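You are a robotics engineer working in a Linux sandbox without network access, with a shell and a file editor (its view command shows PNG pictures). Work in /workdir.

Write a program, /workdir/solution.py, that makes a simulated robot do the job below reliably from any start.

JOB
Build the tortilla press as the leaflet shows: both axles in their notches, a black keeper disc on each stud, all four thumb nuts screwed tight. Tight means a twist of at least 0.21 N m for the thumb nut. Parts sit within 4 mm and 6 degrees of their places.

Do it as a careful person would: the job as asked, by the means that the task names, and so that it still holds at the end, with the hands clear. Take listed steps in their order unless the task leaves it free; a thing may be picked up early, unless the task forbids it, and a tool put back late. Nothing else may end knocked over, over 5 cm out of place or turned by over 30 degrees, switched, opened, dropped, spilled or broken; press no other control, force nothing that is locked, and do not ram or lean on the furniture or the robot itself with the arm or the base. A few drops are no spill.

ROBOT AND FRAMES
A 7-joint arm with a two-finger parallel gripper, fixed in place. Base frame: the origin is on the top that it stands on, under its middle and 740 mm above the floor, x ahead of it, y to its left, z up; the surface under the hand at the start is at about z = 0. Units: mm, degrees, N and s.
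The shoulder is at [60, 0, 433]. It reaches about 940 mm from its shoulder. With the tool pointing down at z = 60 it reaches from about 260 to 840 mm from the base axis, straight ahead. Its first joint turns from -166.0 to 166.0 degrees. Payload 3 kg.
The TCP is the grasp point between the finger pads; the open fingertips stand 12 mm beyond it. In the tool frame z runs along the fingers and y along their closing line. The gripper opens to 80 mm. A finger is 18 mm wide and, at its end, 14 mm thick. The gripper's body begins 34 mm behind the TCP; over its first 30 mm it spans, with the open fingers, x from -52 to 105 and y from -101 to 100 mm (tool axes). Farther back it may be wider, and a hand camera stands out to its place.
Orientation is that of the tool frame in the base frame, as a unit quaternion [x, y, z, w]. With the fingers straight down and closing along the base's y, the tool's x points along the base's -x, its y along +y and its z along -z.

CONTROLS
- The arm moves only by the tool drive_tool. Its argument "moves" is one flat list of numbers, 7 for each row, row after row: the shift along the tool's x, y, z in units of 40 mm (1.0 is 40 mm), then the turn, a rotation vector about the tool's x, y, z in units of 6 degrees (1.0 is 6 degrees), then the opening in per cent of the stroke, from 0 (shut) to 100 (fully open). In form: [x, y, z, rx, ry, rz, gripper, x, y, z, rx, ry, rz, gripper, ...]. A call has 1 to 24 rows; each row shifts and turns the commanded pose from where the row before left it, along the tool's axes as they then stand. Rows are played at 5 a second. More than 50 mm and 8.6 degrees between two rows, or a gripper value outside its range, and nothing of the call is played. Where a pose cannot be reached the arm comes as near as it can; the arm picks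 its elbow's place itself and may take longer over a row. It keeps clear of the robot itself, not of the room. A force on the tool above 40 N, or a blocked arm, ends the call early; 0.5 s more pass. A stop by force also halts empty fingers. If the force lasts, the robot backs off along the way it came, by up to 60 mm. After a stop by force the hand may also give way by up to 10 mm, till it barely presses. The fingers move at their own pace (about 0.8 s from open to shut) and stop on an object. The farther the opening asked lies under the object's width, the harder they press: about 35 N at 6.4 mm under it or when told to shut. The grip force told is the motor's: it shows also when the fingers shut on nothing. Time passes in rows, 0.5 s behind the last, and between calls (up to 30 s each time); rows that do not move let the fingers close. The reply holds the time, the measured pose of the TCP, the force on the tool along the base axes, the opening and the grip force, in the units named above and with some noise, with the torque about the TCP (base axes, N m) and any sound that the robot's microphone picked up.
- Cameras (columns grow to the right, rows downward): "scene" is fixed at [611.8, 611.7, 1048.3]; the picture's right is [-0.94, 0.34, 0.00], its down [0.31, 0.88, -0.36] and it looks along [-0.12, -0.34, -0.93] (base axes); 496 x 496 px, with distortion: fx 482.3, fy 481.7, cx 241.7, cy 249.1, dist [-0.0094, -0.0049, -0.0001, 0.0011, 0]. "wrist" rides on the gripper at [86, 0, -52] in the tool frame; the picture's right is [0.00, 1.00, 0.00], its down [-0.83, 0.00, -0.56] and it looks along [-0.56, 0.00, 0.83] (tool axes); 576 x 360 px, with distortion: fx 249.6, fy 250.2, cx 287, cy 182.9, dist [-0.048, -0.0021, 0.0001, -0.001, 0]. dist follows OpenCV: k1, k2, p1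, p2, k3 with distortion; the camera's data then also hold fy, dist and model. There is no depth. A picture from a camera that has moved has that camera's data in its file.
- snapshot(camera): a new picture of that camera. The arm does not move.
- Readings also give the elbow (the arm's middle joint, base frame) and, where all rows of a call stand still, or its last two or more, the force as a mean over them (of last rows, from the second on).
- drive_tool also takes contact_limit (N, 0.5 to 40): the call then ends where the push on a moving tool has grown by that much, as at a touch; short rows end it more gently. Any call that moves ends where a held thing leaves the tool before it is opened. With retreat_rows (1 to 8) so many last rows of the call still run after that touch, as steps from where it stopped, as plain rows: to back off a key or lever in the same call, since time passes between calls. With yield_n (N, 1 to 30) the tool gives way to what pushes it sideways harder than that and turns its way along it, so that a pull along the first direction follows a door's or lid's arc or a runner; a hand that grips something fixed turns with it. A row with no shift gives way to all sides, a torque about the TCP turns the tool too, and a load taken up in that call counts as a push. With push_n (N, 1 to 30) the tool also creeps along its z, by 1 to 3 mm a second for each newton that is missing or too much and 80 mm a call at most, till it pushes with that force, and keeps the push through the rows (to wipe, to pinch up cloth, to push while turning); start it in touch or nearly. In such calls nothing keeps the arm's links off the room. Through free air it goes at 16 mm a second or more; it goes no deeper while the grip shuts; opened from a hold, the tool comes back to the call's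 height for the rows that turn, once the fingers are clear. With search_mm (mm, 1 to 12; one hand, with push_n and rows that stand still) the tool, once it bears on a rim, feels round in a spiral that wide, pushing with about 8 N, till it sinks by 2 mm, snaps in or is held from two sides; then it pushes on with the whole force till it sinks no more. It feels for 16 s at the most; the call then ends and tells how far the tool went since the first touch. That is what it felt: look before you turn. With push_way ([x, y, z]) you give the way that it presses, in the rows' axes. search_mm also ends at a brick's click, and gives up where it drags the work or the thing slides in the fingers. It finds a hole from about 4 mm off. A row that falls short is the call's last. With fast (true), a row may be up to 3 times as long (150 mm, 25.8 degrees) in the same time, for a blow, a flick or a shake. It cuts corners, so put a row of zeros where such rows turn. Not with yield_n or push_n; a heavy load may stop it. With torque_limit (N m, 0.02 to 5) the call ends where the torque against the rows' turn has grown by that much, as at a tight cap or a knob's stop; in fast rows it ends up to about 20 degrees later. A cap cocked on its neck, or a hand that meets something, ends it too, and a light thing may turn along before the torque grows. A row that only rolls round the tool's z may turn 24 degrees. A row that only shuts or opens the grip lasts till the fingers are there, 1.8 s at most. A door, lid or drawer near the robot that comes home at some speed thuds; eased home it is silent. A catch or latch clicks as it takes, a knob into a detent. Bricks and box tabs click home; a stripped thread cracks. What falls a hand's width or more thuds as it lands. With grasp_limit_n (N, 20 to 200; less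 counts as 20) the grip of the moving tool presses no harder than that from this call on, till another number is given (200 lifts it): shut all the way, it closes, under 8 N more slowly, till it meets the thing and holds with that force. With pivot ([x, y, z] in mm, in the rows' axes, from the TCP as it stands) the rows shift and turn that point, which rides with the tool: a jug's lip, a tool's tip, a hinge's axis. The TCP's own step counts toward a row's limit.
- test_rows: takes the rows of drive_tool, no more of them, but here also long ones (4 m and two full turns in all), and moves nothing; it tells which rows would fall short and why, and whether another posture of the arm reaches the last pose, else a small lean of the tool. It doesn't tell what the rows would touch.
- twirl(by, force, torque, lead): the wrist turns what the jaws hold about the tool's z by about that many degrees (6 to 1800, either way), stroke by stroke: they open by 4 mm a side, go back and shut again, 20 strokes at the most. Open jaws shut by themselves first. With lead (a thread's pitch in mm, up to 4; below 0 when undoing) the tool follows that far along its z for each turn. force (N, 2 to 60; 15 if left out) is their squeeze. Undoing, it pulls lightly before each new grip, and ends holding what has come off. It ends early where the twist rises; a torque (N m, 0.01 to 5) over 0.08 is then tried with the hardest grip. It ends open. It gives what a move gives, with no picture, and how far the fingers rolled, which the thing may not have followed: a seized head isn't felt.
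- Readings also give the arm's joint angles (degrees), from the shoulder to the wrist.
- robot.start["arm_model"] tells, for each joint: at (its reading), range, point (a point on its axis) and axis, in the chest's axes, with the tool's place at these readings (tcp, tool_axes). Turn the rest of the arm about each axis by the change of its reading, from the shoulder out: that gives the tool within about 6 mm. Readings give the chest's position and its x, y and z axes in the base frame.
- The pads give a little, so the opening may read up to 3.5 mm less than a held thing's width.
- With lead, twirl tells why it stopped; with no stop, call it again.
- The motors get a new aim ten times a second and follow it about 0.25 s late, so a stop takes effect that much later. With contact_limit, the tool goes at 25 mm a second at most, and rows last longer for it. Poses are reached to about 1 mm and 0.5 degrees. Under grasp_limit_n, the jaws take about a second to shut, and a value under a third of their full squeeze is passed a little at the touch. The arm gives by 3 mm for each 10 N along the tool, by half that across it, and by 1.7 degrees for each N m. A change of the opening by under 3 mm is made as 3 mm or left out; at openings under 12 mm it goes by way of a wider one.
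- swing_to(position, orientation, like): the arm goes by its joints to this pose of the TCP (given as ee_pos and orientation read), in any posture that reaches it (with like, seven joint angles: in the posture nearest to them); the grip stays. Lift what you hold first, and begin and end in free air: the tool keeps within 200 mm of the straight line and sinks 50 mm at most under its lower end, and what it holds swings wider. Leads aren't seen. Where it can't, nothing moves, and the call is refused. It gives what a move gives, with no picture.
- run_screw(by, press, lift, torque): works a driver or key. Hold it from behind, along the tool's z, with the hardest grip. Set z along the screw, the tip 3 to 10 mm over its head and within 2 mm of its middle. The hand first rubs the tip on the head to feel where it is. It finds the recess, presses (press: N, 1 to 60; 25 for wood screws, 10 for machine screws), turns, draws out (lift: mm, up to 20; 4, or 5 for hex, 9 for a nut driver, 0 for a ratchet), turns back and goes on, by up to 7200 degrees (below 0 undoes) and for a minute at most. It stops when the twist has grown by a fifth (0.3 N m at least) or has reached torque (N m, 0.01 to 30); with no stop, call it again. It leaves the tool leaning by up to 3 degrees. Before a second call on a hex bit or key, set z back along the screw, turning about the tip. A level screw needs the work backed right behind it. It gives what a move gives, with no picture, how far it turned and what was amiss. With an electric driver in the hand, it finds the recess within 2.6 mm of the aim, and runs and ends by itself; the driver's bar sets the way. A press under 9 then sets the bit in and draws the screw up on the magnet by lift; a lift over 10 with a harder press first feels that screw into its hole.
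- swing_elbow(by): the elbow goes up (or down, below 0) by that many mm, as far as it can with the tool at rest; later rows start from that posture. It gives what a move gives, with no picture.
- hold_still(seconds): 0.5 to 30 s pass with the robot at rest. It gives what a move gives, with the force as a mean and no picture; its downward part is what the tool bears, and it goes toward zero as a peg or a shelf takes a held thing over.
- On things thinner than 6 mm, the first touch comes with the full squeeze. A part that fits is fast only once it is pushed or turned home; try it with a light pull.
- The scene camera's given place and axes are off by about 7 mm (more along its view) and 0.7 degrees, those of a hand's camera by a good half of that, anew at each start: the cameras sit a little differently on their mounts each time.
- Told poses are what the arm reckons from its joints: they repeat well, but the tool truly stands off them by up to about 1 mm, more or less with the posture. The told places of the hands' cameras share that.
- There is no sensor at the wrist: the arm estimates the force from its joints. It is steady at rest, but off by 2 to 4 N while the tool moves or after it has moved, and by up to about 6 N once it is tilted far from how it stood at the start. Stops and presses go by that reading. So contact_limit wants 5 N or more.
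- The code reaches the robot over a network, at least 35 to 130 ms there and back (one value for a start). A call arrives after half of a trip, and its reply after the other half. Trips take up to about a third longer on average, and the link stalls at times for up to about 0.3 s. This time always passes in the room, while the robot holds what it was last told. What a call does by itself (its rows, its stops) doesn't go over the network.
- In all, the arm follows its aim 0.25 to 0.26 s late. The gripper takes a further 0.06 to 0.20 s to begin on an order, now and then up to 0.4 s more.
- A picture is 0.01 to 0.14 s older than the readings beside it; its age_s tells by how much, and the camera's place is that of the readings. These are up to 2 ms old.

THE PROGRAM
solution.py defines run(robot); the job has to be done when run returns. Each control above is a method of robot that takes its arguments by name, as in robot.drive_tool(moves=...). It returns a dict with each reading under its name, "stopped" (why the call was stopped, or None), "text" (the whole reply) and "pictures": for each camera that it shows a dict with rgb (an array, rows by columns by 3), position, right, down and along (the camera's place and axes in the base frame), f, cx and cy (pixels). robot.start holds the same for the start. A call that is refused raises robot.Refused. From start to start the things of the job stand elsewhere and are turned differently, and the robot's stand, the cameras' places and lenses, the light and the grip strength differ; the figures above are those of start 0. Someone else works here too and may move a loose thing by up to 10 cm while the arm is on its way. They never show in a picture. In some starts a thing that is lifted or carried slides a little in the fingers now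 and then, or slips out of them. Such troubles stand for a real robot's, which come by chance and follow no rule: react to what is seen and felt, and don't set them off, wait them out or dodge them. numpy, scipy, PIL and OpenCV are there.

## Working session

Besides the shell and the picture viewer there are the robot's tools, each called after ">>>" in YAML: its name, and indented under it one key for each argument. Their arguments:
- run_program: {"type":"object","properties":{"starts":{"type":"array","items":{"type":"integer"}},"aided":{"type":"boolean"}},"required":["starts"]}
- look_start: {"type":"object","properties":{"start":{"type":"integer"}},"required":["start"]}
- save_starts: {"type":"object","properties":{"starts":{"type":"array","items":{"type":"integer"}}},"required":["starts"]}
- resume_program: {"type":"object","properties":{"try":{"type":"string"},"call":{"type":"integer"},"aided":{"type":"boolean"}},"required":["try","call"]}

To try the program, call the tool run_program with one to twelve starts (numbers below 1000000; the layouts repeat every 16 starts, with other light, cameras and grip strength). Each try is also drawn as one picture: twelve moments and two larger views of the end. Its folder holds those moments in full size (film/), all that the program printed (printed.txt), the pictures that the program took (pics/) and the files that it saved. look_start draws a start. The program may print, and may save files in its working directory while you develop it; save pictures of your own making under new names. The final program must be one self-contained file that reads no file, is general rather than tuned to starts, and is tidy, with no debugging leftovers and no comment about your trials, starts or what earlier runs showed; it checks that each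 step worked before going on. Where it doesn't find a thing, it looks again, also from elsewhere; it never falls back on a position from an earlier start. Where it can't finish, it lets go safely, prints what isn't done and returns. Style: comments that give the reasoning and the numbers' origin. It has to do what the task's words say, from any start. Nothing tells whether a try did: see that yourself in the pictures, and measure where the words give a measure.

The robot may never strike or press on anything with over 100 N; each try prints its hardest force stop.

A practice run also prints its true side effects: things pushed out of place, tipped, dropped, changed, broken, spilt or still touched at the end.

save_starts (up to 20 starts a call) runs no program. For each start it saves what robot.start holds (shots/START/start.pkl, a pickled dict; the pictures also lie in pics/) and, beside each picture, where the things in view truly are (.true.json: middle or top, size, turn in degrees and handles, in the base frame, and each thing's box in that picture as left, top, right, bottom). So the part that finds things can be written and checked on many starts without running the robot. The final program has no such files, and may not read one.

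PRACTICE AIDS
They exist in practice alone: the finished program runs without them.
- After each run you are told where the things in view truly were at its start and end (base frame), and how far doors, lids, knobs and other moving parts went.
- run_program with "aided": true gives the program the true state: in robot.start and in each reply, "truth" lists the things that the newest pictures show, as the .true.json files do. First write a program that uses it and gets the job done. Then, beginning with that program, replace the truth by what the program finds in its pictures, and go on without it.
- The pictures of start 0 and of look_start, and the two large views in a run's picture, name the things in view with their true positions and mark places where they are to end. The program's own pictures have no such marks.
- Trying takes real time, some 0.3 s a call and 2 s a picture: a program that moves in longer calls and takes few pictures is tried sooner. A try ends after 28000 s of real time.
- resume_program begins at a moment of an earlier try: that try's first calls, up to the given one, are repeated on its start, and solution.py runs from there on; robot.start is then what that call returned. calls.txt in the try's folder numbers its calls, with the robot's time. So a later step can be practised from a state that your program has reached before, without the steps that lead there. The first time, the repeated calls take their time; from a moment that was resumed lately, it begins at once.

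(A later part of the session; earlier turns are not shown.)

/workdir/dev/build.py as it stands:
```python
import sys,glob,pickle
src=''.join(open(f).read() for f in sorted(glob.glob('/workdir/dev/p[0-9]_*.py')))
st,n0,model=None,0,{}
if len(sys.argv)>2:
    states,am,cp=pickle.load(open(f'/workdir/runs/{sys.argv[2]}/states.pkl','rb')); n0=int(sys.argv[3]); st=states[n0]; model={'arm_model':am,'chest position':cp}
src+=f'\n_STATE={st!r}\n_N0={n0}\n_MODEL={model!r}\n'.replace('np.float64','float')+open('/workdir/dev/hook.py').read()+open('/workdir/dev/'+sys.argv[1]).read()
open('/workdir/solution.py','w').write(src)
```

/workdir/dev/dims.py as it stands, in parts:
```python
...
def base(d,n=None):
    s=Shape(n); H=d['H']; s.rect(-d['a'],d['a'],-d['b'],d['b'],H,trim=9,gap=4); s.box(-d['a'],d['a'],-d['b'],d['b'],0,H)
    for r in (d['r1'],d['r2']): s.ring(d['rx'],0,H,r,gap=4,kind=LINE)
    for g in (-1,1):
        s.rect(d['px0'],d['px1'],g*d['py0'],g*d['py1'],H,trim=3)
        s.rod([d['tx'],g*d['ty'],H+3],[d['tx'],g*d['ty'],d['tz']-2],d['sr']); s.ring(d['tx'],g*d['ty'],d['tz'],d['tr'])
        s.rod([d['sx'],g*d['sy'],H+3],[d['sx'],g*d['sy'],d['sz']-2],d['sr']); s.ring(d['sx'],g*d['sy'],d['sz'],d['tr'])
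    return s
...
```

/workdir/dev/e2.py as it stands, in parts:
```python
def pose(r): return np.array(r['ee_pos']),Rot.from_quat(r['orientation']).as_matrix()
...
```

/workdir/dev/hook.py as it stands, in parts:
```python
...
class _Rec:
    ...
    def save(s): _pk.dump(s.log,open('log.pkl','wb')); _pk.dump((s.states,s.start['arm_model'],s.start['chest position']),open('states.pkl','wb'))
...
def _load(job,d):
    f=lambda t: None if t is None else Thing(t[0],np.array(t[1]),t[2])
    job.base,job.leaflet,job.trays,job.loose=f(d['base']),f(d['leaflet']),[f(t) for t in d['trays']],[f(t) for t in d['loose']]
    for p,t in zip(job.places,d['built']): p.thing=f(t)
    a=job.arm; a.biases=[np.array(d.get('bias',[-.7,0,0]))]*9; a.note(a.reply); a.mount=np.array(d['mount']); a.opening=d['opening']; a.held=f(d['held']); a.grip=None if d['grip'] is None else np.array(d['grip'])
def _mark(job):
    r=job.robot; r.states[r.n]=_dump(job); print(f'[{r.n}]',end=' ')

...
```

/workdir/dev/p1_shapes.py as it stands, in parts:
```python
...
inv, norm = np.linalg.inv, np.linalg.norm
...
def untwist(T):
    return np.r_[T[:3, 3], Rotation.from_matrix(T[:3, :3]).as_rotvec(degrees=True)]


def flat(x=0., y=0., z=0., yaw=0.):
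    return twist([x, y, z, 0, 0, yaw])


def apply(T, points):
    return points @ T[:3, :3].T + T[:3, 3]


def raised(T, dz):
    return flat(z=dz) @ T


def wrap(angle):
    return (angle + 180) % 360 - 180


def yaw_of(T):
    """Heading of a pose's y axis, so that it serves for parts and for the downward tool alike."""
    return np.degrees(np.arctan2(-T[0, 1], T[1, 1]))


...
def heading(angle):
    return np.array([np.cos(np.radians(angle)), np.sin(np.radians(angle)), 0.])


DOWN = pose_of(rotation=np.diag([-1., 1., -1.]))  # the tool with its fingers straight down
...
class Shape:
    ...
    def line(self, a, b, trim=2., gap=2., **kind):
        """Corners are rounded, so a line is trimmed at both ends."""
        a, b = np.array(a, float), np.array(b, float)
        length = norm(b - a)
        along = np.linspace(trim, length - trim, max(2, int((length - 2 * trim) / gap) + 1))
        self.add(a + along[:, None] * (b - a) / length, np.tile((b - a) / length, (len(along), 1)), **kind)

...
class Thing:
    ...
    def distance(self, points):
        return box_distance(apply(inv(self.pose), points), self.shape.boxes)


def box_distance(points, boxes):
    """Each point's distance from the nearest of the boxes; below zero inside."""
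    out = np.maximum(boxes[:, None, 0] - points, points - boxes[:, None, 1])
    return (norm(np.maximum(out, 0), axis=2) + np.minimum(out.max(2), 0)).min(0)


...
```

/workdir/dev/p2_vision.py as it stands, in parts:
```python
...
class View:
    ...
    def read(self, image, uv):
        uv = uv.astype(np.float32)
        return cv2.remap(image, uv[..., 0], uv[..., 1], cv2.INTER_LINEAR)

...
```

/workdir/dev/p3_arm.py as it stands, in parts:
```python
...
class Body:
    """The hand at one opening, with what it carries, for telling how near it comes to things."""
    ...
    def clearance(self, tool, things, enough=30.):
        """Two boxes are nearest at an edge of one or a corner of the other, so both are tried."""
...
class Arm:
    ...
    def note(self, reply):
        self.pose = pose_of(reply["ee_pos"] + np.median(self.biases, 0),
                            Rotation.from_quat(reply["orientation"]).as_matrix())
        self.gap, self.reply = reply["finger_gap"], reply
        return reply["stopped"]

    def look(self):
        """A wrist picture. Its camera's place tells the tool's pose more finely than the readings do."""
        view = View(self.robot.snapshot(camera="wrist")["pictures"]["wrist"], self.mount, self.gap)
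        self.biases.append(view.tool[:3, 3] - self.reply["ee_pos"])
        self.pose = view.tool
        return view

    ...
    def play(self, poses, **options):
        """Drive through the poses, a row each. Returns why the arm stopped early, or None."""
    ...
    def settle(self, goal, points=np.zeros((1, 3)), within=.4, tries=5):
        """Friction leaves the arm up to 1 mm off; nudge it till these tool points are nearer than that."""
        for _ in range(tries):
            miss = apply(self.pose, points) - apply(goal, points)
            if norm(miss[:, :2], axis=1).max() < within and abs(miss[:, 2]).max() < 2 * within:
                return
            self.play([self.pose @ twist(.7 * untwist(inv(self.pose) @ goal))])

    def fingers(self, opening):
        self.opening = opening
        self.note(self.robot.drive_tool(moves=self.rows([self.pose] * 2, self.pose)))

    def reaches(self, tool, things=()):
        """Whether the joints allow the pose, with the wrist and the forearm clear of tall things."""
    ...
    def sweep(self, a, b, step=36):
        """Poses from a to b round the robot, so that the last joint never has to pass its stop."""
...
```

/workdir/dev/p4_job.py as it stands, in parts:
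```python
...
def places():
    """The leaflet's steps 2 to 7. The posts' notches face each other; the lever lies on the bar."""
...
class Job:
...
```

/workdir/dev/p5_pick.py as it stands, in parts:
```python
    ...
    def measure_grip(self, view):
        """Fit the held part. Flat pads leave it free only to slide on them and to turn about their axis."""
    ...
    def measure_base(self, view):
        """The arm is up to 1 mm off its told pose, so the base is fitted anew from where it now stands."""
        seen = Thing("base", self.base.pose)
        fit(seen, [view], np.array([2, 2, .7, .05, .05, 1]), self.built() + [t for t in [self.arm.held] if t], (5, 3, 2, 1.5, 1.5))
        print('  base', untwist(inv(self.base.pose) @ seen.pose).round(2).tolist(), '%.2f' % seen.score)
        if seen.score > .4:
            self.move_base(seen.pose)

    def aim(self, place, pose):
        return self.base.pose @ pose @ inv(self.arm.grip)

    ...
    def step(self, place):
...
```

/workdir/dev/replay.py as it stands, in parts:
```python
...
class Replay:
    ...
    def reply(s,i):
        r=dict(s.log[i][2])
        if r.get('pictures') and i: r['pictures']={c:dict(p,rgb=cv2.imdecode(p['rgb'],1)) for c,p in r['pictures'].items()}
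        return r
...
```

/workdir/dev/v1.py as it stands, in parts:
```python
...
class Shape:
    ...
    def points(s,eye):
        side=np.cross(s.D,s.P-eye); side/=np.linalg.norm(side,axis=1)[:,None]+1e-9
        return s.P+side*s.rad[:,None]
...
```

```bash
cd /workdir/dev; cat > e5.py <<'E'
def run(robot):
    rec=_Rec(robot); rec.quiet=True
    try:
        job=Job(rec); _load(job,_STATE); arm=job.arm; place=job.places[2]; pose=place.poses[0]
        goal=job.aim(place,pose); axis=job.base.pose@pose@flat(0,7,0)
        h=lambda: arm.pose[2,3]-goal[2,3]
        arm.line(raised(goal,8),2,1,contact_limit=10); print('h',h())
        off=lambda x,y,yaw,z: axis@flat(x,y,z,yaw)@inv(axis)
        def err():
            e=untwist(inv(axis)@arm.pose@inv(goal)@axis); return f'[{e[0]:.1f} {e[1]:.1f} {e[5]:.1f}]'
        def dither(r0,r1,turns,ya,n=24):
            here=arm.pose; t=np.linspace(0,1,n); r=r0+(r1-r0)*t
            way=[off(r[k]*np.cos(2*np.pi*turns*t[k]),r[k]*np.sin(2*np.pi*turns*t[k]),ya*(0,1,0,-1)[k%4],0)@here for k in range(1,n)]+[here]
            return way
        rng=np.random.default_rng(1)
        out=[]
        for k in range(5):
            arm.line(raised(goal,25),6); T=raised(goal,5.5)
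            arm.line(T,3,1); e0=err(); arm.settle(T,within=.3,tries=4); e1=err()
            arm.play([raised(arm.pose,-k) for k in np.arange(.7,7,.7)],contact_limit=6)
            print('plain',e0,e1,err(),'%.1f'%h()); arm.play([raised(arm.pose,7-h())])
        for name,ya,rr,push in (('a',2,1.6,5),('b',3,2.2,5)):
            v=arm.look(); job.measure_base(v); goal=job.aim(place,pose); axis=job.base.pose@pose@flat(0,7,0)
            for e in ((1.,0,0),(-1.,0,0),(0,1.,0),(0,-1.,0),(0,0,1.5),(0.7,-.7,-1.5),(-.7,.7,1)):
                T=off(*e,6)@goal
                arm.line(T,3,1); arm.settle(T,within=.5,tries=2)
                arm.play([raised(arm.pose,-k) for k in np.arange(.7,7,.7)],contact_limit=6); hs=[h()]; e0=err()
                for k in range(2):
                    if h()>1.5: arm.play(dither(0,rr,2,ya) if k==0 else dither(rr,0,-2,ya),push_n=push); hs.append(h())
                print(name,e0,np.array(hs),err(),np.array(arm.reply['force']))
                arm.play([raised(arm.pose,7-h())])
        v=arm.look(); job.measure_grip(v); job.measure_base(v)
    finally: rec.save()
E
python build.py e5.py 008_start0 101
```

```text
(no output)
```

>>> resume_program:
  try: "008_start0"
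  call: 101

```text
start 0: the program ran to its end; ended at 373 s after 105 calls; force stops 0; side effects: tp post1 is still touched; picture: runs/010_start0/film.png
truly, at the start (base frame, mm): press base middle [525.0, 264.0, 59.0], turned -178.0 degrees; hinge yoke middle [825.0, 145.0, 17.0], turned -89.0 degrees; top plate middle [822.0, 305.0, 26.0], turned -179.0 degrees; lever post middle [314.0, 144.0, 36.0], turned -180.0 degrees; lever post middle [312.0, 275.0, 36.0], turned -66.0 degrees; press lever middle [120.0, 278.0, 15.0], turned -90.0 degrees; keeper disc middle [589.0, 125.0, 5.0], turned -22.0 degrees; keeper disc middle [236.0, 254.0, 9.0], turned 7.0 degrees; keeper disc middle [539.0, 431.0, 5.0], turned -152.0 degrees; keeper disc middle [250.0, 318.0, 9.0], turned 180.0 degrees; thumb nut middle [277.0, 397.0, 12.0], turned 47.0 degrees; thumb nut middle [195.0, 344.0, 12.0], turned 160.0 degrees; thumb nut middle [182.0, 462.0, 8.0], turned -38.0 degrees; thumb nut middle [180.0, 281.0, 12.0], turned 180.0 degrees; small parts tray middle [220.0, 276.0, 5.0], turned -180.0 degrees
truly, at the end (base frame, mm): press base middle [525.0, 264.0, 59.0], turned -178.0 degrees; hinge yoke middle [628.0, 267.0, 49.0], turned -178.0 degrees; top plate middle [542.0, 264.0, 58.0], turned -178.0 degrees; lever post middle [420.0, 299.0, 69.0], turned 2.0 degrees; press lever middle [120.0, 278.0, 15.0], turned -90.0 degrees; keeper disc middle [589.0, 125.0, 5.0], turned -22.0 degrees; keeper disc middle [236.0, 254.0, 9.0], turned 7.0 degrees; keeper disc middle [539.0, 431.0, 5.0], turned -152.0 degrees; keeper disc middle [250.0, 318.0, 9.0], turned 180.0 degrees; thumb nut middle [277.0, 397.0, 12.0], turned 47.0 degrees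; thumb nut middle [195.0, 344.0, 12.0], turned 160.0 degrees; thumb nut middle [182.0, 462.0, 8.0], turned -38.0 degrees; thumb nut middle [180.0, 281.0, 12.0], turned 180.0 degrees; small parts tray middle [220.0, 276.0, 5.0], turned 180.0 degrees; tortilla press leaflet middle [514.0, -19.0, 133.0], turned 179.0 degrees; large parts tray middle [823.0, 260.0, 5.0], turned -179.0 degrees
h 7.957673293727012
plain [0.4 -0.4 0.2] [-0.3 -0.2 0.0] [0.1 0.0 0.2] 0.3
plain [0.5 -0.1 -0.3] [-0.1 -0.2 -0.1] [0.1 -0.2 0.0] 4.1
plain [-0.4 0.1 -0.1] [0.1 -0.2 -0.1] [-0.1 -0.2 0.0] 0.3
plain [0.1 0.1 0.3] [0.1 0.1 0.3] [-0.1 0.1 0.5] 0.3
plain [0.0 0.0 -0.2] [0.0 0.0 -0.2] [0.1 0.0 0.0] 0.2
  base [-0.19, 0.1, -0.96, 0.01, 0.04, -0.11] 0.37
a [0.6 -0.1 -0.2] [4.1 3.9 3.7] [0.5 -0.3 0.0] [-2.4 -2.5  4.2]
a [-0.4 -0.0 0.0] [0.5] [-0.4 -0.0 0.0] [ 1.2 -2.1 -0.6]
a [-0.2 0.2 -0.2] [1.4] [-0.2 0.2 -0.2] [-0.9 -6.9  1.7]
a [-0.5 -0.3 -0.2] [ 3.2 -0. ] [-0.2 -0.1 -0.4] [-2.1  1.2  3. ]
a [0.5 0.2 1.7] [ 3.8 -0.2] [-0.1 -0.1 1.3] [-1.  -0.6  2.1]
a [0.4 -0.3 -1.6] [3.8 3.6 3.7] [0.5 -0.3 -1.5] [-4.3 -2.8  7.4]
a [0.2 0.6 1.0] [4.2 4.  4. ] [-0.2 0.7 0.8] [ 1.1 -6.2  2.3]
  base [-0.24, 0.26, -0.26, -0.03, 0.01, -0.1] 0.39
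b [0.6 0.1 0.0] [3.9 3.9 3.8] [0.7 -0.2 -0.2] [-3.9 -0.9  6.7]
b [-0.3 0.2 0.0] [0.2] [-0.3 0.2 0.0] [-1.2  2.  -1.4]
b [-0.1 0.5 0.0] [4.  0.1] [0.5 0.9 -0.3] [-0.7  0.5  2.1]
b [0.1 -0.6 0.2] [ 3.9 -0.1] [-0.2 -0.3 0.2] [0.1 3.4 2.9]
b [0.5 0.4 1.3] [ 3.7 -0.3] [0.0 0.2 1.5] [-0.9  1.   3. ]
b [0.6 -0.4 -1.1] [ 3.8 -0.4] [0.2 -0.4 -1.5] [-2.5  1.4  3.7]
b [0.0 0.5 1.1] [ 3.6 -0.4] [0.1 1.4 1.0] [-1.1 -1.4  3.1]
  grip [0.39, -0.11, 0.01, 0.09, 0.17, 0.41] 0.64 0.66
  base [-0.31, 0.23, -0.28, -0.02, 0.01, -0.13] 0.59
```

```bash
cd /workdir/dev; python - <<'E'
s=open('e5.py').read()
a=s.index("        for k in range(5):"); b=s.index("        for name,ya")
s=s[:a]+'''        def rock(amp,ya,d,per):
            here=arm.pose; t=np.arange(1,25)/24
            return [off(*(amp*np.sin(2*np.pi*x*24/per)*heading(d+90*x))[:2],ya*np.sin(2*np.pi*x),0)@here for x in t]
'''+s[b:]
s=s.replace("(('a',2,1.6,5),('b',3,2.2,5))","((6,2,2.5,4),(8,2.5,2.5,5),(4,2.5,2.5,4))")
s=s.replace("dither(0,rr,2,ya) if k==0 else dither(rr,0,-2,ya)","rock(rr,ya,-45+90*k,name)")
s=s.replace("((1.,0,0),(-1.,0,0),(0,1.,0),(0,-1.,0),(0,0,1.5),(0.7,-.7,-1.5),(-.7,.7,1))","((1.,0,0),(1.,.5,0),(-1.5,0,0),(0,1.2,0),(0,-1.2,0),(0,0,1.5),(0.7,-.7,-1.5),(-.7,.7,1))")
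open('e5.py','w').write(s)
E
python build.py e5.py 008_start0 101
```

```text
(no output)
```

>>> resume_program:
  try: "008_start0"
  call: 101

```text
start 0: the program ran to its end; ended at 503 s after 156 calls; force stops 0; side effects: tp post1 is still touched; picture: runs/011_start0/film.png
truly, at the start (base frame, mm): press base middle [525.0, 264.0, 59.0], turned -178.0 degrees; hinge yoke middle [825.0, 145.0, 17.0], turned -89.0 degrees; top plate middle [822.0, 305.0, 26.0], turned -179.0 degrees; lever post middle [314.0, 144.0, 36.0], turned -180.0 degrees; lever post middle [312.0, 275.0, 36.0], turned -66.0 degrees; press lever middle [120.0, 278.0, 15.0], turned -90.0 degrees; keeper disc middle [589.0, 125.0, 5.0], turned -22.0 degrees; keeper disc middle [236.0, 254.0, 9.0], turned 7.0 degrees; keeper disc middle [539.0, 431.0, 5.0], turned -152.0 degrees; keeper disc middle [250.0, 318.0, 9.0], turned 180.0 degrees; thumb nut middle [277.0, 397.0, 12.0], turned 47.0 degrees; thumb nut middle [195.0, 344.0, 12.0], turned 160.0 degrees; thumb nut middle [182.0, 462.0, 8.0], turned -38.0 degrees; thumb nut middle [180.0, 281.0, 12.0], turned 180.0 degrees; small parts tray middle [220.0, 276.0, 5.0], turned -180.0 degrees
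truly, at the end (base frame, mm): press base middle [525.0, 264.0, 59.0], turned -178.0 degrees; hinge yoke middle [629.0, 267.0, 49.0], turned -178.0 degrees; top plate middle [542.0, 264.0, 58.0], turned -178.0 degrees; lever post middle [420.0, 298.0, 69.0], turned 2.0 degrees; press lever middle [120.0, 278.0, 15.0], turned -90.0 degrees; keeper disc middle [589.0, 125.0, 5.0], turned -22.0 degrees; keeper disc middle [236.0, 254.0, 9.0], turned 7.0 degrees; keeper disc middle [539.0, 431.0, 5.0], turned -152.0 degrees; keeper disc middle [250.0, 318.0, 9.0], turned 180.0 degrees; thumb nut middle [277.0, 397.0, 12.0], turned 47.0 degrees; thumb nut middle [195.0, 344.0, 12.0], turned 160.0 degrees; thumb nut middle [182.0, 462.0, 8.0], turned -38.0 degrees; thumb nut middle [180.0, 281.0, 12.0], turned 180.0 degrees; small parts tray middle [220.0, 276.0, 5.0], turned 180.0 degrees; tortilla press leaflet middle [514.0, -19.0, 133.0], turned 179.0 degrees; large parts tray middle [823.0, 260.0, 5.0], turned -179.0 degrees
h 7.457673293727012
  base [-0.29, 0.6, -0.21, -0.01, -0.01, -0.06] 0.45
6 [0.2 0.2 -0.1] [4.1 3.9 3.9] [0.3 -0.3 -0.0] [-7.4  0.9  3.4]
6 [0.4 0.0 -0.3] [5.5 3.8 3.9] [0.2 -0.3 -0.3] [-2.4  0.2  1.8]
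6 [-0.7 0.2 0.1] [0.8] [-0.7 0.2 0.1] [ 2.1  2.1 -0.6]
6 [-0.3 0.7 0.4] [4.1 0. ] [-0.3 0.8 0.2] [-1.5 -5.5  5.2]
6 [-0.4 -0.6 0.2] [4.  3.8 3.8] [-0.6 -0.7 -0.1] [-1.9  4.1  4.7]
6 [-0.0 0.4 1.5] [3.8 0. ] [-0.5 -0.1 1.5] [-2.9 -0.2  5.6]
6 [0.1 -0.2 -1.6] [4.  3.9 3.9] [0.2 -0.4 -1.4] [-5.   0.6  5.7]
6 [-0.2 0.8 1.2] [ 4.1 -0.1] [-0.7 0.2 0.9] [-1.7 -2.9  6.1]
  base [-0.14, -0.16, 0.07, -0.01, -0.01, -0.0] 0.39
8 [0.3 0.2 0.1] [3.8 3.7 3.7] [0.2 -0.3 -0.1] [-5.  -2.4  3.9]
8 [0.3 0.3 0.2] [3.8 3.8 3.8] [0.6 -0.1 0.1] [-6.2 -0.9  4.4]
8 [-0.8 0.6 0.2] [ 3.9 -0.1] [-0.4 0.2 0.1] [0.2 0.  5.1]
8 [0.0 0.8 0.1] [ 3.9  3.7 -0.1] [0.1 0.6 -0.1] [-1.7 -0.6  4.6]
8 [-0.3 -0.3 0.2] [ 4.1  3.8 -0.1] [-0.2 -1.1 0.1] [-1.8  6.7  3. ]
8 [-0.1 -0.8 1.3] [3.9 0.7] [-0.6 -0.4 1.2] [-3.6 -1.6 -0.4]
8 [0.1 -0.2 -1.6] [3.8 3.6 3.6] [0.5 -0.4 -1.9] [-6.4 -0.5  4.1]
8 [0.0 0.7 1.0] [3.8 0. ] [-0.3 0.4 0.7] [-1.9 -3.9  6.9]
  base [-0.07, -0.25, -0.43, 0.01, 0.01, 0.21] 0.32
4 [0.5 0.1 0.1] [3.7 3.7 3.6] [0.6 0.0 -0.1] [-5.6 -1.1  5.7]
4 [0.4 0.3 -0.1] [3.9 3.8 3.7] [0.7 0.7 0.1] [-9.  -3.4  5. ]
4 [-0.4 0.8 0.2] [ 3.9 -0.2] [-0.6 0.7 -0.1] [1.4 0.9 3.8]
4 [0.3 1.1 -0.1] [ 4.  -0.1] [0.0 0.8 -0.1] [ 0.2 -2.6  3.8]
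4 [0.1 -0.6 0.1] [3.9 3.7 3.8] [0.2 -0.4 -0.3] [-1.4  4.2  4.1]
4 [0.1 -0.5 1.4] [3.5 0.9] [-0.2 -0.2 1.2] [-0.5  3.3 -0.5]
4 [0.3 -0.2 -1.1] [3.6 3.5 3.6] [0.5 -0.7 -1.4] [-4.3  1.6  3. ]
4 [-0.2 0.7 1.0] [ 3.5 -0.1] [-0.5 0.6 1.2] [-0.4 -0.7  3.9]
  grip [1.19, -0.07, -0.29, 0.05, 0.44, 0.11] 0.61 0.62
  base [-0.42, -0.13, -0.12, -0.02, 0.0, 0.04] 0.50
```

```bash
cd /workdir/dev; python - <<'E'
s=open('e5.py').read()
a=s.index("        for name,ya"); b=s.index("        v=arm.look(); job.measure_grip")
s=s[:a]+'''        for name,ya,rr,push in ((8,2,2.2,4),(8,2,3,4)):
            for e in ((1.,0,0),(1.,-.7,0),(-1.5,0,0),(0,1.2,0),(0,-1.2,0),(-1,1,2.),(0.7,-.7,-1.5),(0,0,-1),(0,0,0)):
                T=off(*e,7)@goal
                arm.line(T,3,1)
                arm.play([raised(arm.pose,-k) for k in np.arange(.7,8,.7)],contact_limit=6); hs=[h()]; e0=err()
                for k in range(6):
                    if h()<1.5: break
                    F=np.array(arm.reply['force'])*[.2,.2,0]
                    arm.play([flat(*F)@T for T in rock(rr,ya,-45+70*k,name)],push_n=push); hs.append(h())
                print(rr,e0,np.array(hs),err(),np.array(arm.reply['force']))
                arm.play([raised(arm.pose,7-h())])
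'''+s[b:]
open('e5.py','w').write(s)
E
python build.py e5.py 008_start0 101
```

```text
(no output)
```

>>> resume_program:
  try: "008_start0"
  call: 101

```text
start 0: the program ran to its end; ended at 398 s after 82 calls; force stops 0; side effects: tp post1 is still touched; picture: runs/012_start0/film.png
truly, at the start (base frame, mm): press base middle [525.0, 264.0, 59.0], turned -178.0 degrees; hinge yoke middle [825.0, 145.0, 17.0], turned -89.0 degrees; top plate middle [822.0, 305.0, 26.0], turned -179.0 degrees; lever post middle [314.0, 144.0, 36.0], turned -180.0 degrees; lever post middle [312.0, 275.0, 36.0], turned -66.0 degrees; press lever middle [120.0, 278.0, 15.0], turned -90.0 degrees; keeper disc middle [589.0, 125.0, 5.0], turned -22.0 degrees; keeper disc middle [236.0, 254.0, 9.0], turned 7.0 degrees; keeper disc middle [539.0, 431.0, 5.0], turned -152.0 degrees; keeper disc middle [250.0, 318.0, 9.0], turned 180.0 degrees; thumb nut middle [277.0, 397.0, 12.0], turned 47.0 degrees; thumb nut middle [195.0, 344.0, 12.0], turned 160.0 degrees; thumb nut middle [182.0, 462.0, 8.0], turned -38.0 degrees; thumb nut middle [180.0, 281.0, 12.0], turned 180.0 degrees; small parts tray middle [220.0, 276.0, 5.0], turned -180.0 degrees
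truly, at the end (base frame, mm): press base middle [525.0, 264.0, 59.0], turned -178.0 degrees; hinge yoke middle [628.0, 267.0, 49.0], turned -178.0 degrees; top plate middle [542.0, 264.0, 58.0], turned -178.0 degrees; lever post middle [419.0, 298.0, 68.0], turned 2.0 degrees; press lever middle [120.0, 278.0, 15.0], turned -90.0 degrees; keeper disc middle [589.0, 125.0, 5.0], turned -22.0 degrees; keeper disc middle [236.0, 254.0, 9.0], turned 7.0 degrees; keeper disc middle [539.0, 431.0, 5.0], turned -152.0 degrees; keeper disc middle [250.0, 318.0, 9.0], turned 180.0 degrees; thumb nut middle [277.0, 397.0, 12.0], turned 47.0 degrees; thumb nut middle [195.0, 344.0, 12.0], turned 160.0 degrees; thumb nut middle [182.0, 462.0, 8.0], turned -38.0 degrees; thumb nut middle [180.0, 281.0, 12.0], turned 180.0 degrees; small parts tray middle [220.0, 276.0, 5.0], turned 180.0 degrees; tortilla press leaflet middle [514.0, -19.0, 133.0], turned 179.0 degrees; large parts tray middle [823.0, 260.0, 5.0], turned -179.0 degrees
h 7.957673293727012
2.2 [0.5 -0.2 0.0] [ 4.1  4.  -0.1] [0.2 -0.6 -0.2] [-2.4 -0.1  4.7]
2.2 [0.5 -0.3 0.2] [ 4.  -0.1] [0.2 -0.4 0.2] [-1.1 -0.6  3.9]
2.2 [-0.3 -0.5 0.2] [0.4] [-0.3 -0.5 0.2] [ 1.   1.7 -1. ]
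2.2 [-0.1 0.3 -0.2] [1.3] [-0.1 0.3 -0.2] [ 1.1 -4.  -0.5]
2.2 [-0.2 0.3 0.2] [0.3] [-0.2 0.3 0.2] [ 0.3 -0.8 -2. ]
2.2 [0.5 0.2 1.6] [4.1 0.1] [-0.2 0.1 1.1] [-2.6 -2.6  5.1]
2.2 [0.3 0.0 -1.4] [ 4.3  3.6 -0.1] [-0.1 -0.5 -1.4] [-2.1  0.6  6.2]
2.2 [0.3 0.1 -1.0] [ 4.2  2.3 -0.2] [0.1 0.3 -0.8] [-0.7 -0.5  2.8]
2.2 [0.1 0.5 -0.3] [0.1] [0.1 0.5 -0.3] [ 0.6  1.3 -0.2]
3 [0.5 -0.3 0.3] [ 3.8 -0.1] [-0.0 -0.3 0.0] [-2.9 -0.1  5.6]
3 [0.6 -0.3 0.4] [ 3.5  3.1 -0. ] [0.3 0.3 0.3] [-3.2  0.5  2.6]
3 [-0.6 -0.1 0.2] [3.3 3.2 3.2 3.2 3.3 3.1 3.2] [-0.6 0.1 -0.1] [0.1 0.3 3.7]
3 [0.5 0.5 0.2] [ 4.2 -0. ] [0.2 1.3 0.0] [-1.3 -1.8  4.5]
3 [-0.3 0.4 0.0] [ 3.5 -0.2] [0.2 0.9 0.3] [-2.5 -1.   7.2]
3 [-0.4 -0.1 1.8] [3.6 0.2] [-0.3 0.5 1.5] [ 0.  -0.8  7.4]
3 [-0.1 -0.0 -0.8] [ 3.7  3.6 -0.2] [-0.2 -0.1 -1.1] [-0.5  2.9  4.1]
3 [0.2 -0.1 -1.1] [ 3.3  3.4 -0.2] [-0.4 -0.3 -1.1] [-2.5  0.4  4.6]
3 [0.5 -0.0 0.2] [ 3.5 -0.1] [-0.3 -0.0 0.1] [ 0.5 -1.4  6.9]
  grip [0.69, -0.05, 0.01, 0.27, 0.38, -0.14] 0.56 0.57
  base [-0.4, 0.17, -0.36, 0.02, 0.01, -0.13] 0.45
```

```bash
cd /workdir/dev; cat > e6.py <<'E'
def run(robot):
    rec=_Rec(robot)
    try:
        job=Job(rec); _load(job,_STATE); arm=job.arm; place=job.places[9]
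        pose=job.step(place)
        goal=job.aim(place,pose); h=lambda: arm.pose[2,3]-goal[2,3]
        arm.play([raised(arm.pose,-k) for k in np.arange(.7,10,.7)],contact_limit=6)
        print('touch',h(),untwist(inv(goal)@arm.pose),arm.reply['force']); _mark(job)
        arm.look()
        for k in range(3):
            arm.note(rec.twirl(by=360,lead=1.25,torque=.3)); print(arm.reply['text'][:700]); print('h',h(),untwist(inv(goal)@arm.pose))
            v=arm.look(); print([t for t in v_truth(rec) if t['name']=='thumb nut' and t['centre'][2]>40])
    finally: rec.save()
def v_truth(rec): return rec.log[-1][2].get('truth',[])
E
python build.py e6.py 008_start0 226; tail -2 ../runs/008_start0/calls.txt
```

```text
225 377.6 s drive_tool
226 377.7 s snapshot
```

>>> resume_program:
  try: "008_start0"
  call: 226
  aided: true

```text
start 0: the program ran to its end; ended at 489 s after 22 calls; force stops 0; side effects: none; picture: runs/013_start0/film.png
truly, at the start (base frame, mm): press base middle [525.0, 264.0, 59.0], turned -178.0 degrees; hinge yoke middle [825.0, 145.0, 17.0], turned -89.0 degrees; top plate middle [822.0, 305.0, 26.0], turned -179.0 degrees; lever post middle [314.0, 144.0, 36.0], turned -180.0 degrees; lever post middle [312.0, 275.0, 36.0], turned -66.0 degrees; press lever middle [120.0, 278.0, 15.0], turned -90.0 degrees; keeper disc middle [589.0, 125.0, 5.0], turned -22.0 degrees; keeper disc middle [236.0, 254.0, 9.0], turned 7.0 degrees; keeper disc middle [539.0, 431.0, 5.0], turned -152.0 degrees; keeper disc middle [250.0, 318.0, 9.0], turned 180.0 degrees; thumb nut middle [277.0, 397.0, 12.0], turned 47.0 degrees; thumb nut middle [195.0, 344.0, 12.0], turned 160.0 degrees; thumb nut middle [182.0, 462.0,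 8.0], turned -38.0 degrees; thumb nut middle [180.0, 281.0, 12.0], turned 180.0 degrees; small parts tray middle [220.0, 276.0, 5.0], turned -180.0 degrees
truly, at the end (base frame, mm): press base middle [525.0, 264.0, 59.0], turned -178.0 degrees; hinge yoke middle [628.0, 267.0, 49.0], turned -178.0 degrees; top plate middle [542.0, 264.0, 58.0], turned -178.0 degrees; lever post middle [420.0, 298.0, 68.0], turned 2.0 degrees; press lever middle [517.0, 265.0, 92.0], turned -178.0 degrees; keeper disc middle [419.0, 304.0, 104.0], turned 0.0 degrees; keeper disc middle [627.0, 333.0, 67.0], turned 167.0 degrees; thumb nut middle [277.0, 397.0, 12.0], turned 47.0 degrees; thumb nut middle [195.0, 344.0, 12.0], turned 160.0 degrees; thumb nut middle [627.0, 333.0, 82.0], turned -59.0 degrees; thumb nut middle [180.0, 281.0, 12.0], turned 180.0 degrees; large parts tray middle [823.0, 260.0, 5.0], turned -179.0 degrees; tortilla press leaflet middle [514.0, -19.0, 133.0], turned 179.0 degrees; small parts tray middle [220.0, 276.0, 5.0], turned 180.0 degrees

  at [-0.5  0.1  0.3  0.2  0.2  0.2] [-1.7, 1.0, -1.2]
  gap 29.0 35.0 [-1.8, 1.1, -1.2] [-0.5  0.1  0.4  0.2  0.1  0.2]
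  lifted 29.0 [-0.3, -0.9, -1.7] [0.07, -0.13, 0.0]
  grip [-0.86, -0.12, 0.3, -0.19, 0.17, -0.0] 0.79 0.79
  grip [-0.23, -0.03, 0.15, -0.32, -0.24, 0.0] 0.73 0.73
  base [-0.13, -0.28, 0.12, -0.0, 0.0, -0.03] 0.70
  over [0.17, 0.29, -0.1, -0.01, 0.08, -0.12]
  grip [-0.58, -0.01, 0.31, -0.08, -0.3, -0.0] 0.77 0.77
[240]    [241] drive_tool stopped: stopped in row 12: the force on the tool changed by as much as was asked; the commanded po
touch 6.387363851950539 [-1.4 -0.1 -6.4 -0.1 -0.4 -0.1] [2.5, 1.9, -2.4]
[241] t: 421.1
ee_pos: [627.7, 333.2, 89.8]
orientation: [0.785, 0.62, -0.003, 0.0]
force: [0.4, -0.7, -0.6]
mean force: [0.78, -0.69, -0.63]
ft_torque: [0.02, -0.06, -0.02]
finger_gap: 44.8
gripper_force: 0.0
joint angles: [54.9, 54.5, -26.4, 95.8, 35.3, 38.6, 113.0]
elbow: [263.0, 224.0, 557.0]
chest position: [-0.2, -0.1, 433.0]
chest axes: [[1.0, 0.0, 0.0], [0.0, 1.0, 0.0], [0.0, 0.0, 1.0]]
fingers rolled: 360.0
strokes: 3
h 5.287363851950531 [ -1.2  -0.2  -5.3  -0.2   1.1 179.9]
[{'name': 'thumb nut', 'centre': [627.0, 333.0, 85.0], 'size': [30.0, 30.0, 15.0], 'yaw': -56.0, 'tilt': 0, 'foot_top_z': [77.0, 92.0]}]
t: 460.0
ee_pos: [628.0, 333.0, 87.9]
orientation: [-0.621, 0.784, -0.002, -0.001]
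force: [1.4, -0.5, -3.3]
mean force: [1.3, -0.45, -3.2]
ft_torque: [-0.04, 0.01, -0.03]
finger_gap: 44.8
gripper_force: 0.1
joint angles: [20.4, 50.5, 10.5, 97.3, -15.1, 33.8, -36.9]
elbow: [332.0, 116.9, 571.0]
chest position: [-0.2, -0.1, 433.0]
chest axes: [[1.0, 0.0, 0.0], [0.0, 1.0, 0.0], [0.0, 0.0, 1.0]]
fingers rolled: 360.0
strokes: 4
h 3.387363851950539 [-1.1 -0.5 -3.4 -0.4 -0.2 -0.2]
[{'name': 'thumb nut', 'centre': [627.0, 333.0, 83.0], 'size': [30.0, 30.0, 15.0], 'yaw': -57.0, 'tilt': 0, 'foot_top_z': [76.0, 91.0]}]
t: 489.4
ee_pos: [627.6, 332.5, 86.3]
orientation: [-0.616, 0.787, -0.004, -0.005]
force: [1.2, 0.2, -1.8]
mean force: [0.96, 0.16, -1.95]
ft_torque: [-0.14, 0.06, 0.03]
finger_gap: 44.8
gripper_force: 0.1
joint angles: [19.1, 51.0, 11.9, 96.9, -17.5, 34.4, -34.8]
elbow: [334.9, 113.0, 568.9]
chest position: [-0.2, -0.1, 433.0]
chest axes: [[1.0, 0.0, 0.0], [0.0, 1.0, 0.0], [0.0, 0.0, 1.0]]
fingers rolled: 360.0
strokes: 4
h 1.7873638519505306 [-0.5 -0.2 -1.8 -0.5  0.3  0.5]
[{'name': 'thumb nut', 'centre': [627.0, 333.0, 82.0], 'size': [30.0, 30.0, 15.0], 'yaw': -59.0, 'tilt': 0, 'foot_top_z': [75.0, 90.0]}]
```

```bash
cd /workdir/dev; cat > e6.py <<'E'
def run(robot):
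    rec=_Rec(robot)
    try:
        job=Job(rec); _load(job,_STATE); arm=job.arm; place=job.places[9]; arm.held=None; arm.opening=44.8
        axis=job.base.pose@place.poses[0]
        T=flat(*axis[:2,3],75+12+4,yaw_of(arm.pose))@DOWN
        arm.line(T,2,1); arm.settle(T)
        for k in range(3):
            arm.note(rec.twirl(by=1800 if k==0 else 120,lead=1.25,torque=(.3,.3,.4)[k])); print(arm.reply['text'][:900]); print(untwist(inv(axis)@arm.pose@inv(DOWN)))
            v=arm.look(); print([t for t in v_truth(rec) if t['name']=='thumb nut' and t['centre'][2]>40])
        print(arm.reply.keys())
    finally: rec.save()
def v_truth(rec): return rec.log[-1][2].get('truth',[])
E
python build.py e6.py 013_start0 241; tail -2 ../runs/013_start0/calls.txt
```

```text
247 489.4 s twirl
248 489.4 s snapshot
```

>>> resume_program:
  try: "013_start0"
  call: 248
  aided: true

```text
start 0: the program ran to its end; ended at 610 s after 8 calls; force stops 0; side effects: none; picture: runs/014_start0/film.png
truly, at the start (base frame, mm): press base middle [525.0, 264.0, 59.0], turned -178.0 degrees; hinge yoke middle [825.0, 145.0, 17.0], turned -89.0 degrees; top plate middle [822.0, 305.0, 26.0], turned -179.0 degrees; lever post middle [314.0, 144.0, 36.0], turned -180.0 degrees; lever post middle [312.0, 275.0, 36.0], turned -66.0 degrees; press lever middle [120.0, 278.0, 15.0], turned -90.0 degrees; keeper disc middle [589.0, 125.0, 5.0], turned -22.0 degrees; keeper disc middle [236.0, 254.0, 9.0], turned 7.0 degrees; keeper disc middle [539.0, 431.0, 5.0], turned -152.0 degrees; keeper disc middle [250.0, 318.0, 9.0], turned 180.0 degrees; thumb nut middle [277.0, 397.0, 12.0], turned 47.0 degrees; thumb nut middle [195.0, 344.0, 12.0], turned 160.0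 degrees; thumb nut middle [182.0, 462.0, 8.0], turned -38.0 degrees; thumb nut middle [180.0, 281.0, 12.0], turned 180.0 degrees; small parts tray middle [220.0, 276.0, 5.0], turned -180.0 degrees
truly, at the end (base frame, mm): press base middle [525.0, 264.0, 59.0], turned -178.0 degrees; hinge yoke middle [628.0, 267.0, 49.0], turned -178.0 degrees; top plate middle [542.0, 263.0, 58.0], turned -178.0 degrees; lever post middle [422.0, 225.0, 64.0], turned -178.0 degrees; lever post middle [420.0, 298.0, 68.0], turned 2.0 degrees; press lever middle [517.0, 265.0, 92.0], turned -178.0 degrees; keeper disc middle [589.0, 125.0, 5.0], turned -22.0 degrees; keeper disc middle [630.0, 200.0, 67.0], turned -81.0 degrees; keeper disc middle [628.0, 332.0, 66.0], turned 167.0 degrees; thumb nut middle [277.0, 397.0, 12.0], turned 47.0 degrees; thumb nut middle [195.0, 344.0, 12.0], turned 160.0 degrees; thumb nut middle [627.0, 333.0, 78.0], turned -72.0 degrees; thumb nut middle [180.0, 281.0, 12.0], turned 180.0 degrees; large parts tray middle [823.0, 260.0, 5.0], turned -179.0 degrees; tortilla press leaflet middle [514.0, -19.0, 133.0], turned 179.0 degrees; small parts tray middle [220.0, 276.0, 5.0], turned 180.0 degrees
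t: 557.8
ee_pos: [627.5, 332.9, 87.3]
orientation: [0.734, 0.679, 0.005, 0.001]
force: [-0.2, 0.1, -2.5]
mean force: [-0.22, 0.06, -2.39]
ft_torque: [-0.05, -0.13, -0.05]
finger_gap: 44.6
gripper_force: 0.0
joint angles: [46.7, 51.7, -17.0, 97.5, 24.2, 33.9, 110.1]
elbow: [281.1, 199.1, 567.0]
chest position: [-0.2, -0.1, 433.0]
chest axes: [[1.0, 0.0, 0.0], [0.0, 1.0, 0.0], [0.0, 0.0, 1.0]]
fingers rolled: 1070.0
strokes: 7
[ 0.2  0.3 16.3  0.2  0.6 84. ]
[{'name': 'thumb nut', 'centre': [627.0, 333.0, 78.0], 'size': [30.0, 30.0, 15.0], 'yaw': -49.0, 'tilt': 0, 'foot_top_z': [71.0, 86.0]}]
   [246] twirl stopped: the twist at the wrist rose to the torque asked for
t: 593.0
ee_pos: [627.9, 332.8, 87.2]
orientation: [0.26, 0.966, -0.001, 0.003]
force: [-0.3, 0.9, 0.2]
mean force: [-0.29, 0.82, 0.1]
ft_torque: [-0.16, -0.12, -0.08]
finger_gap: 45.0
gripper_force: 0.0
joint angles: [35.7, 50.0, -5.5, 97.8, 7.5, 32.4, 56.1]
elbow: [303.9, 166.0, 573.1]
chest position: [-0.2, -0.1, 433.0]
chest axes: [[1.0, 0.0, 0.0], [0.0, 1.0, 0.0], [0.0, 0.0, 1.0]]
fingers rolled: 107.0
strokes: 4
stopped: the twist at the wrist rose to the torque asked for
[ -0.2   0.4  16.2   0.6  -0.2 148.3]
[{'name': 'thumb nut', 'centre': [627.0, 333.0, 78.0], 'size': [30.0, 30.0, 15.0], 'yaw': -71.0, 'tilt': 0, 'foot_top_z': [71.0, 86.0]}]
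t: 609.9
ee_pos: [627.7, 331.6, 87.8]
orientation: [0.708, 0.706, -0.001, 0.005]
force: [0.6, 0.0, -1.8]
mean force: [0.53, -0.25, -1.76]
ft_torque: [-0.02, 0.07, -0.04]
finger_gap: 44.8
gripper_force: 0.1
joint angles: [46.3, 51.6, -16.7, 97.2, 22.4, 34.5, 107.1]
elbow: [282.0, 197.9, 567.1]
chest position: [-0.2, -0.1, 433.0]
chest axes: [[1.0, 0.0, 0.0], [0.0, 1.0, 0.0], [0.0, 0.0, 1.0]]
fingers rolled: 120.0
strokes: 2
[ 0.1  1.6 16.8  0.7 -0.1 88.3]
[{'name': 'thumb nut', 'centre': [627.0, 333.0, 78.0], 'size': [30.0, 30.0, 15.0], 'yaw': -72.0, 'tilt': 0, 'foot_top_z': [71.0, 86.0]}]
dict_keys(['stopped', 'text', 't', 'ee_pos', 'orientation', 'force', 'mean force', 'ft_torque', 'finger_gap', 'gripper_force', 'joint angles', 'elbow', 'chest position', 'chest axes', 'fingers rolled', 'strokes', 'truth', 'pictures'])
```

```bash
cd /workdir/dev; cat > e6.py <<'E'
def run(robot):
    rec=_Rec(robot)
    try:
        job=Job(rec); _load(job,_STATE); arm=job.arm; place=job.places[9]; arm.held=None; arm.opening=44.8
        axis=job.base.pose@place.poses[0]
        T=flat(*axis[:2,3],71+12+3.5,yaw_of(arm.pose))@DOWN
        arm.line(T,2,1); arm.settle(T); arm.look(); arm.fingers(0)
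        def show(tag):
            t=[t for t in arm.reply.get('truth',[]) if t['name']=='thumb nut' and t['centre'][2]>40]
            return f"{yaw_of(arm.pose):.0f}/{t[0]['yaw'] if t else 0:.0f}:{arm.reply['ft_torque'][2]:.2f}"
        print(show(''),arm.gap)
        for d,n in ((-4,12),(3,22)):
            out=[]
            for k in range(n):
                arm.play([arm.pose@flat(yaw=d)]); out.append(show(''))
                if abs(arm.reply['ft_torque'][2])>.9: break
            print(' '.join(out))
        arm.fingers(45); print(show(''))
    finally: rec.save()
E
python build.py e6.py 013_start0 241; tail -1 ../runs/014_start0/calls.txt
```

```text
256 609.9 s snapshot
```

>>> resume_program:
  try: "014_start0"
  call: 256
  aided: true

```text
start 0: the program ran to its end; ended at 640 s after 39 calls; force stops 0; side effects: none; picture: runs/015_start0/film.png
truly, at the start (base frame, mm): press base middle [525.0, 264.0, 59.0], turned -178.0 degrees; hinge yoke middle [825.0, 145.0, 17.0], turned -89.0 degrees; top plate middle [822.0, 305.0, 26.0], turned -179.0 degrees; lever post middle [314.0, 144.0, 36.0], turned -180.0 degrees; lever post middle [312.0, 275.0, 36.0], turned -66.0 degrees; press lever middle [120.0, 278.0, 15.0], turned -90.0 degrees; keeper disc middle [589.0, 125.0, 5.0], turned -22.0 degrees; keeper disc middle [236.0, 254.0, 9.0], turned 7.0 degrees; keeper disc middle [539.0, 431.0, 5.0], turned -152.0 degrees; keeper disc middle [250.0, 318.0, 9.0], turned 180.0 degrees; thumb nut middle [277.0, 397.0, 12.0], turned 47.0 degrees; thumb nut middle [195.0, 344.0, 12.0], turned 160.0 degrees; thumb nut middle [182.0, 462.0, 8.0], turned -38.0 degrees; thumb nut middle [180.0, 281.0, 12.0], turned 180.0 degrees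; small parts tray middle [220.0, 276.0, 5.0], turned -180.0 degrees
truly, at the end (base frame, mm): press base middle [525.0, 264.0, 59.0], turned -178.0 degrees; hinge yoke middle [628.0, 267.0, 49.0], turned -178.0 degrees; top plate middle [542.0, 263.0, 58.0], turned -178.0 degrees; lever post middle [422.0, 225.0, 64.0], turned -178.0 degrees; lever post middle [420.0, 298.0, 68.0], turned 2.0 degrees; press lever middle [517.0, 265.0, 92.0], turned -178.0 degrees; keeper disc middle [589.0, 125.0, 5.0], turned -22.0 degrees; keeper disc middle [630.0, 200.0, 67.0], turned -81.0 degrees; keeper disc middle [628.0, 332.0, 66.0], turned 167.0 degrees; thumb nut middle [277.0, 397.0, 12.0], turned 47.0 degrees; thumb nut middle [195.0, 344.0, 12.0], turned 160.0 degrees; thumb nut middle [627.0, 333.0, 78.0], turned -79.0 degrees; thumb nut middle [180.0, 281.0, 12.0], turned 180.0 degrees; large parts tray middle [823.0, 260.0, 5.0], turned -179.0 degrees; tortilla press leaflet middle [514.0, -19.0, 133.0], turned 179.0 degrees; small parts tray middle [220.0, 276.0, 5.0], turned 180.0 degrees
-90/-72:0.01 28.6
-87/-71:-0.26 -82/-67:-0.13 -78/-63:-0.11 -74/-59:-0.12 -70/-55:-0.16 -66/-51:-0.03 -62/-47:0.01 -58/-43:-0.08 -54/-39:-0.05 -50/-35:0.09 -46/-31:0.06 -42/-27:0.03
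-45/-30:0.09 -48/-33:-0.03 -51/-36:-0.02 -54/-39:0.00 -57/-42:0.00 -60/-45:-0.05 -63/-48:0.08 -66/-51:-0.08 -69/-54:0.11 -72/-57:0.09 -75/-60:0.09 -78/-63:0.09 -81/-66:0.10 -84/-69:0.24 -86/-71:0.21 -90/-73:0.32 -92/-75:0.30 -95/-78:0.47 -98/-78:0.26 -102/-78:0.32 -105/-78:0.27 -107/-79:0.23
-108/-79:-0.02
```

```bash
cd /workdir/dev; cat > e7.py <<'E'
def run(robot):
    rec=_Rec(robot); rec.quiet=True
    try:
        job=Job(rec); _load(job,_STATE); arm=job.arm; arm.opening=0
        B=job.base.pose; stud=apply(B,np.array([104,-44,117.])); other=apply(B,np.array([104,44,117.]))
        pts=[(x,0) for x in (-58,-50,-42,-34,-27,-19,19,27,35,45,55,65,75,85,95,103,111)]+[(-42,14),(-42,24),(-42,-24),(-42,34),(86,14),(86,22),(86,30),(86,-30),(55,18),(0,40),(0,70),(0,95),(0,106),(20,70),(28,70),(36,70),(-28,70),(20,98)]
        out=[]
        for (x,y) in pts:
            best=None
            for yaw in range(-90,200,10):
                T=flat(yaw=35+yaw)@DOWN; T[:3,3]=stud-T[:3,:3]@[x,y,-28]
                o=apply(inv(T),other)
                d=min(box_distance(np.array([[o[0],o[1],0]]),np.array([[[-56,-108,-9],[56,108,9]],[[0,-30,-9],[110,30,9]]]))[0],20)
                if d<8 or not arm.reaches(T): continue
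                depth=0
                body=Body(0)
                while depth<60 and body.clearance(raised(T,-depth-4),job.loose+job.trays)>8 and job.base.distance(apply(raised(T,-depth-4),body.points[body.points[:,2]>-30])).min()>2 and T[2,3]-depth>28: depth+=4
                sc=depth-abs(wrap(yaw_of(T)-yaw_of(arm.pose)))/15
                if best is None or sc>best[0]: best=(sc,T,depth)
            if best is None: out.append(f'{x},{y}:?'); continue
            _,T,depth=best
            arm.play(arm.sweep(arm.pose,raised(T,60))+arm.sweep(raised(T,60),T,15)+[T])
            st=arm.play([raised(arm.pose,-k) for k in np.arange(2,depth+.1,2)],contact_limit=6)
            p=apply(inv(arm.pose),stud)
            out.append(f'{p[0]:.0f},{p[1]:.0f}:{"" if st else ">"}{-p[2]:.0f}')
            arm.line(raised(T,60))
        print('  '.join(out))
    finally: rec.save()
E
python build.py e7.py 007_start0 33
```

```text
(no output)
```

>>> resume_program:
  try: "007_start0"
  call: 33

```text
start 0: the program ran to its end; ended at 353 s after 113 calls; force stops 0; side effects: none; picture: runs/016_start0/film.png
truly, at the start (base frame, mm): press base middle [525.0, 264.0, 59.0], turned -178.0 degrees; hinge yoke middle [825.0, 145.0, 17.0], turned -89.0 degrees; top plate middle [822.0, 305.0, 26.0], turned -179.0 degrees; lever post middle [314.0, 144.0, 36.0], turned -180.0 degrees; lever post middle [312.0, 275.0, 36.0], turned -66.0 degrees; press lever middle [120.0, 278.0, 15.0], turned -90.0 degrees; keeper disc middle [589.0, 125.0, 5.0], turned -22.0 degrees; keeper disc middle [236.0, 254.0, 9.0], turned 7.0 degrees; keeper disc middle [539.0, 431.0, 5.0], turned -152.0 degrees; keeper disc middle [250.0, 318.0, 9.0], turned 180.0 degrees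; thumb nut middle [277.0, 397.0, 12.0], turned 47.0 degrees; thumb nut middle [195.0, 344.0, 12.0], turned 160.0 degrees; thumb nut middle [182.0, 462.0, 8.0], turned -38.0 degrees; thumb nut middle [180.0, 281.0, 12.0], turned 180.0 degrees; small parts tray middle [220.0, 276.0, 5.0], turned -180.0 degrees
truly, at the end (base frame, mm): press base middle [525.0, 264.0, 59.0], turned -178.0 degrees; hinge yoke middle [825.0, 145.0, 17.0], turned -89.0 degrees; top plate middle [822.0, 305.0, 26.0], turned -179.0 degrees; lever post middle [314.0, 144.0, 36.0], turned -180.0 degrees; lever post middle [312.0, 275.0, 36.0], turned -66.0 degrees; press lever middle [120.0, 278.0, 15.0], turned -90.0 degrees; keeper disc middle [589.0, 125.0, 5.0], turned -22.0 degrees; keeper disc middle [236.0, 254.0, 9.0], turned 7.0 degrees; keeper disc middle [539.0, 431.0, 5.0], turned -152.0 degrees; keeper disc middle [250.0, 318.0, 9.0], turned 180.0 degrees; thumb nut middle [277.0, 397.0, 12.0], turned 47.0 degrees; thumb nut middle [195.0, 344.0, 12.0], turned 160.0 degrees; thumb nut middle [182.0, 462.0, 8.0], turned -38.0 degrees; small parts tray middle [220.0, 276.0, 5.0], turned -180.0 degrees; tortilla press leaflet middle [514.0, -19.0, 133.0], turned 179.0 degrees
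-58,1:>72  -50,-1:45  -42,-1:45  -34,0:45  -27,-1:44  -19,-1:36  20,1:37  27,0:>63  35,0:>65  44,0:>76  55,0:>72  65,1:73  75,1:60  85,0:54  96,0:49  105,0:58  112,-0:>88  -42,13:44  -42,24:>77  -42,-25:>64  -42,34:>72  87,15:52  86,22:>88  86,30:>88  87,-29:>88  55,18:>72  1,41:34  -1,70:34  0,97:37  0,106:>88  20,70:35  27,69:>88  36,70:>88  -28,71:>84  20,99:45
```

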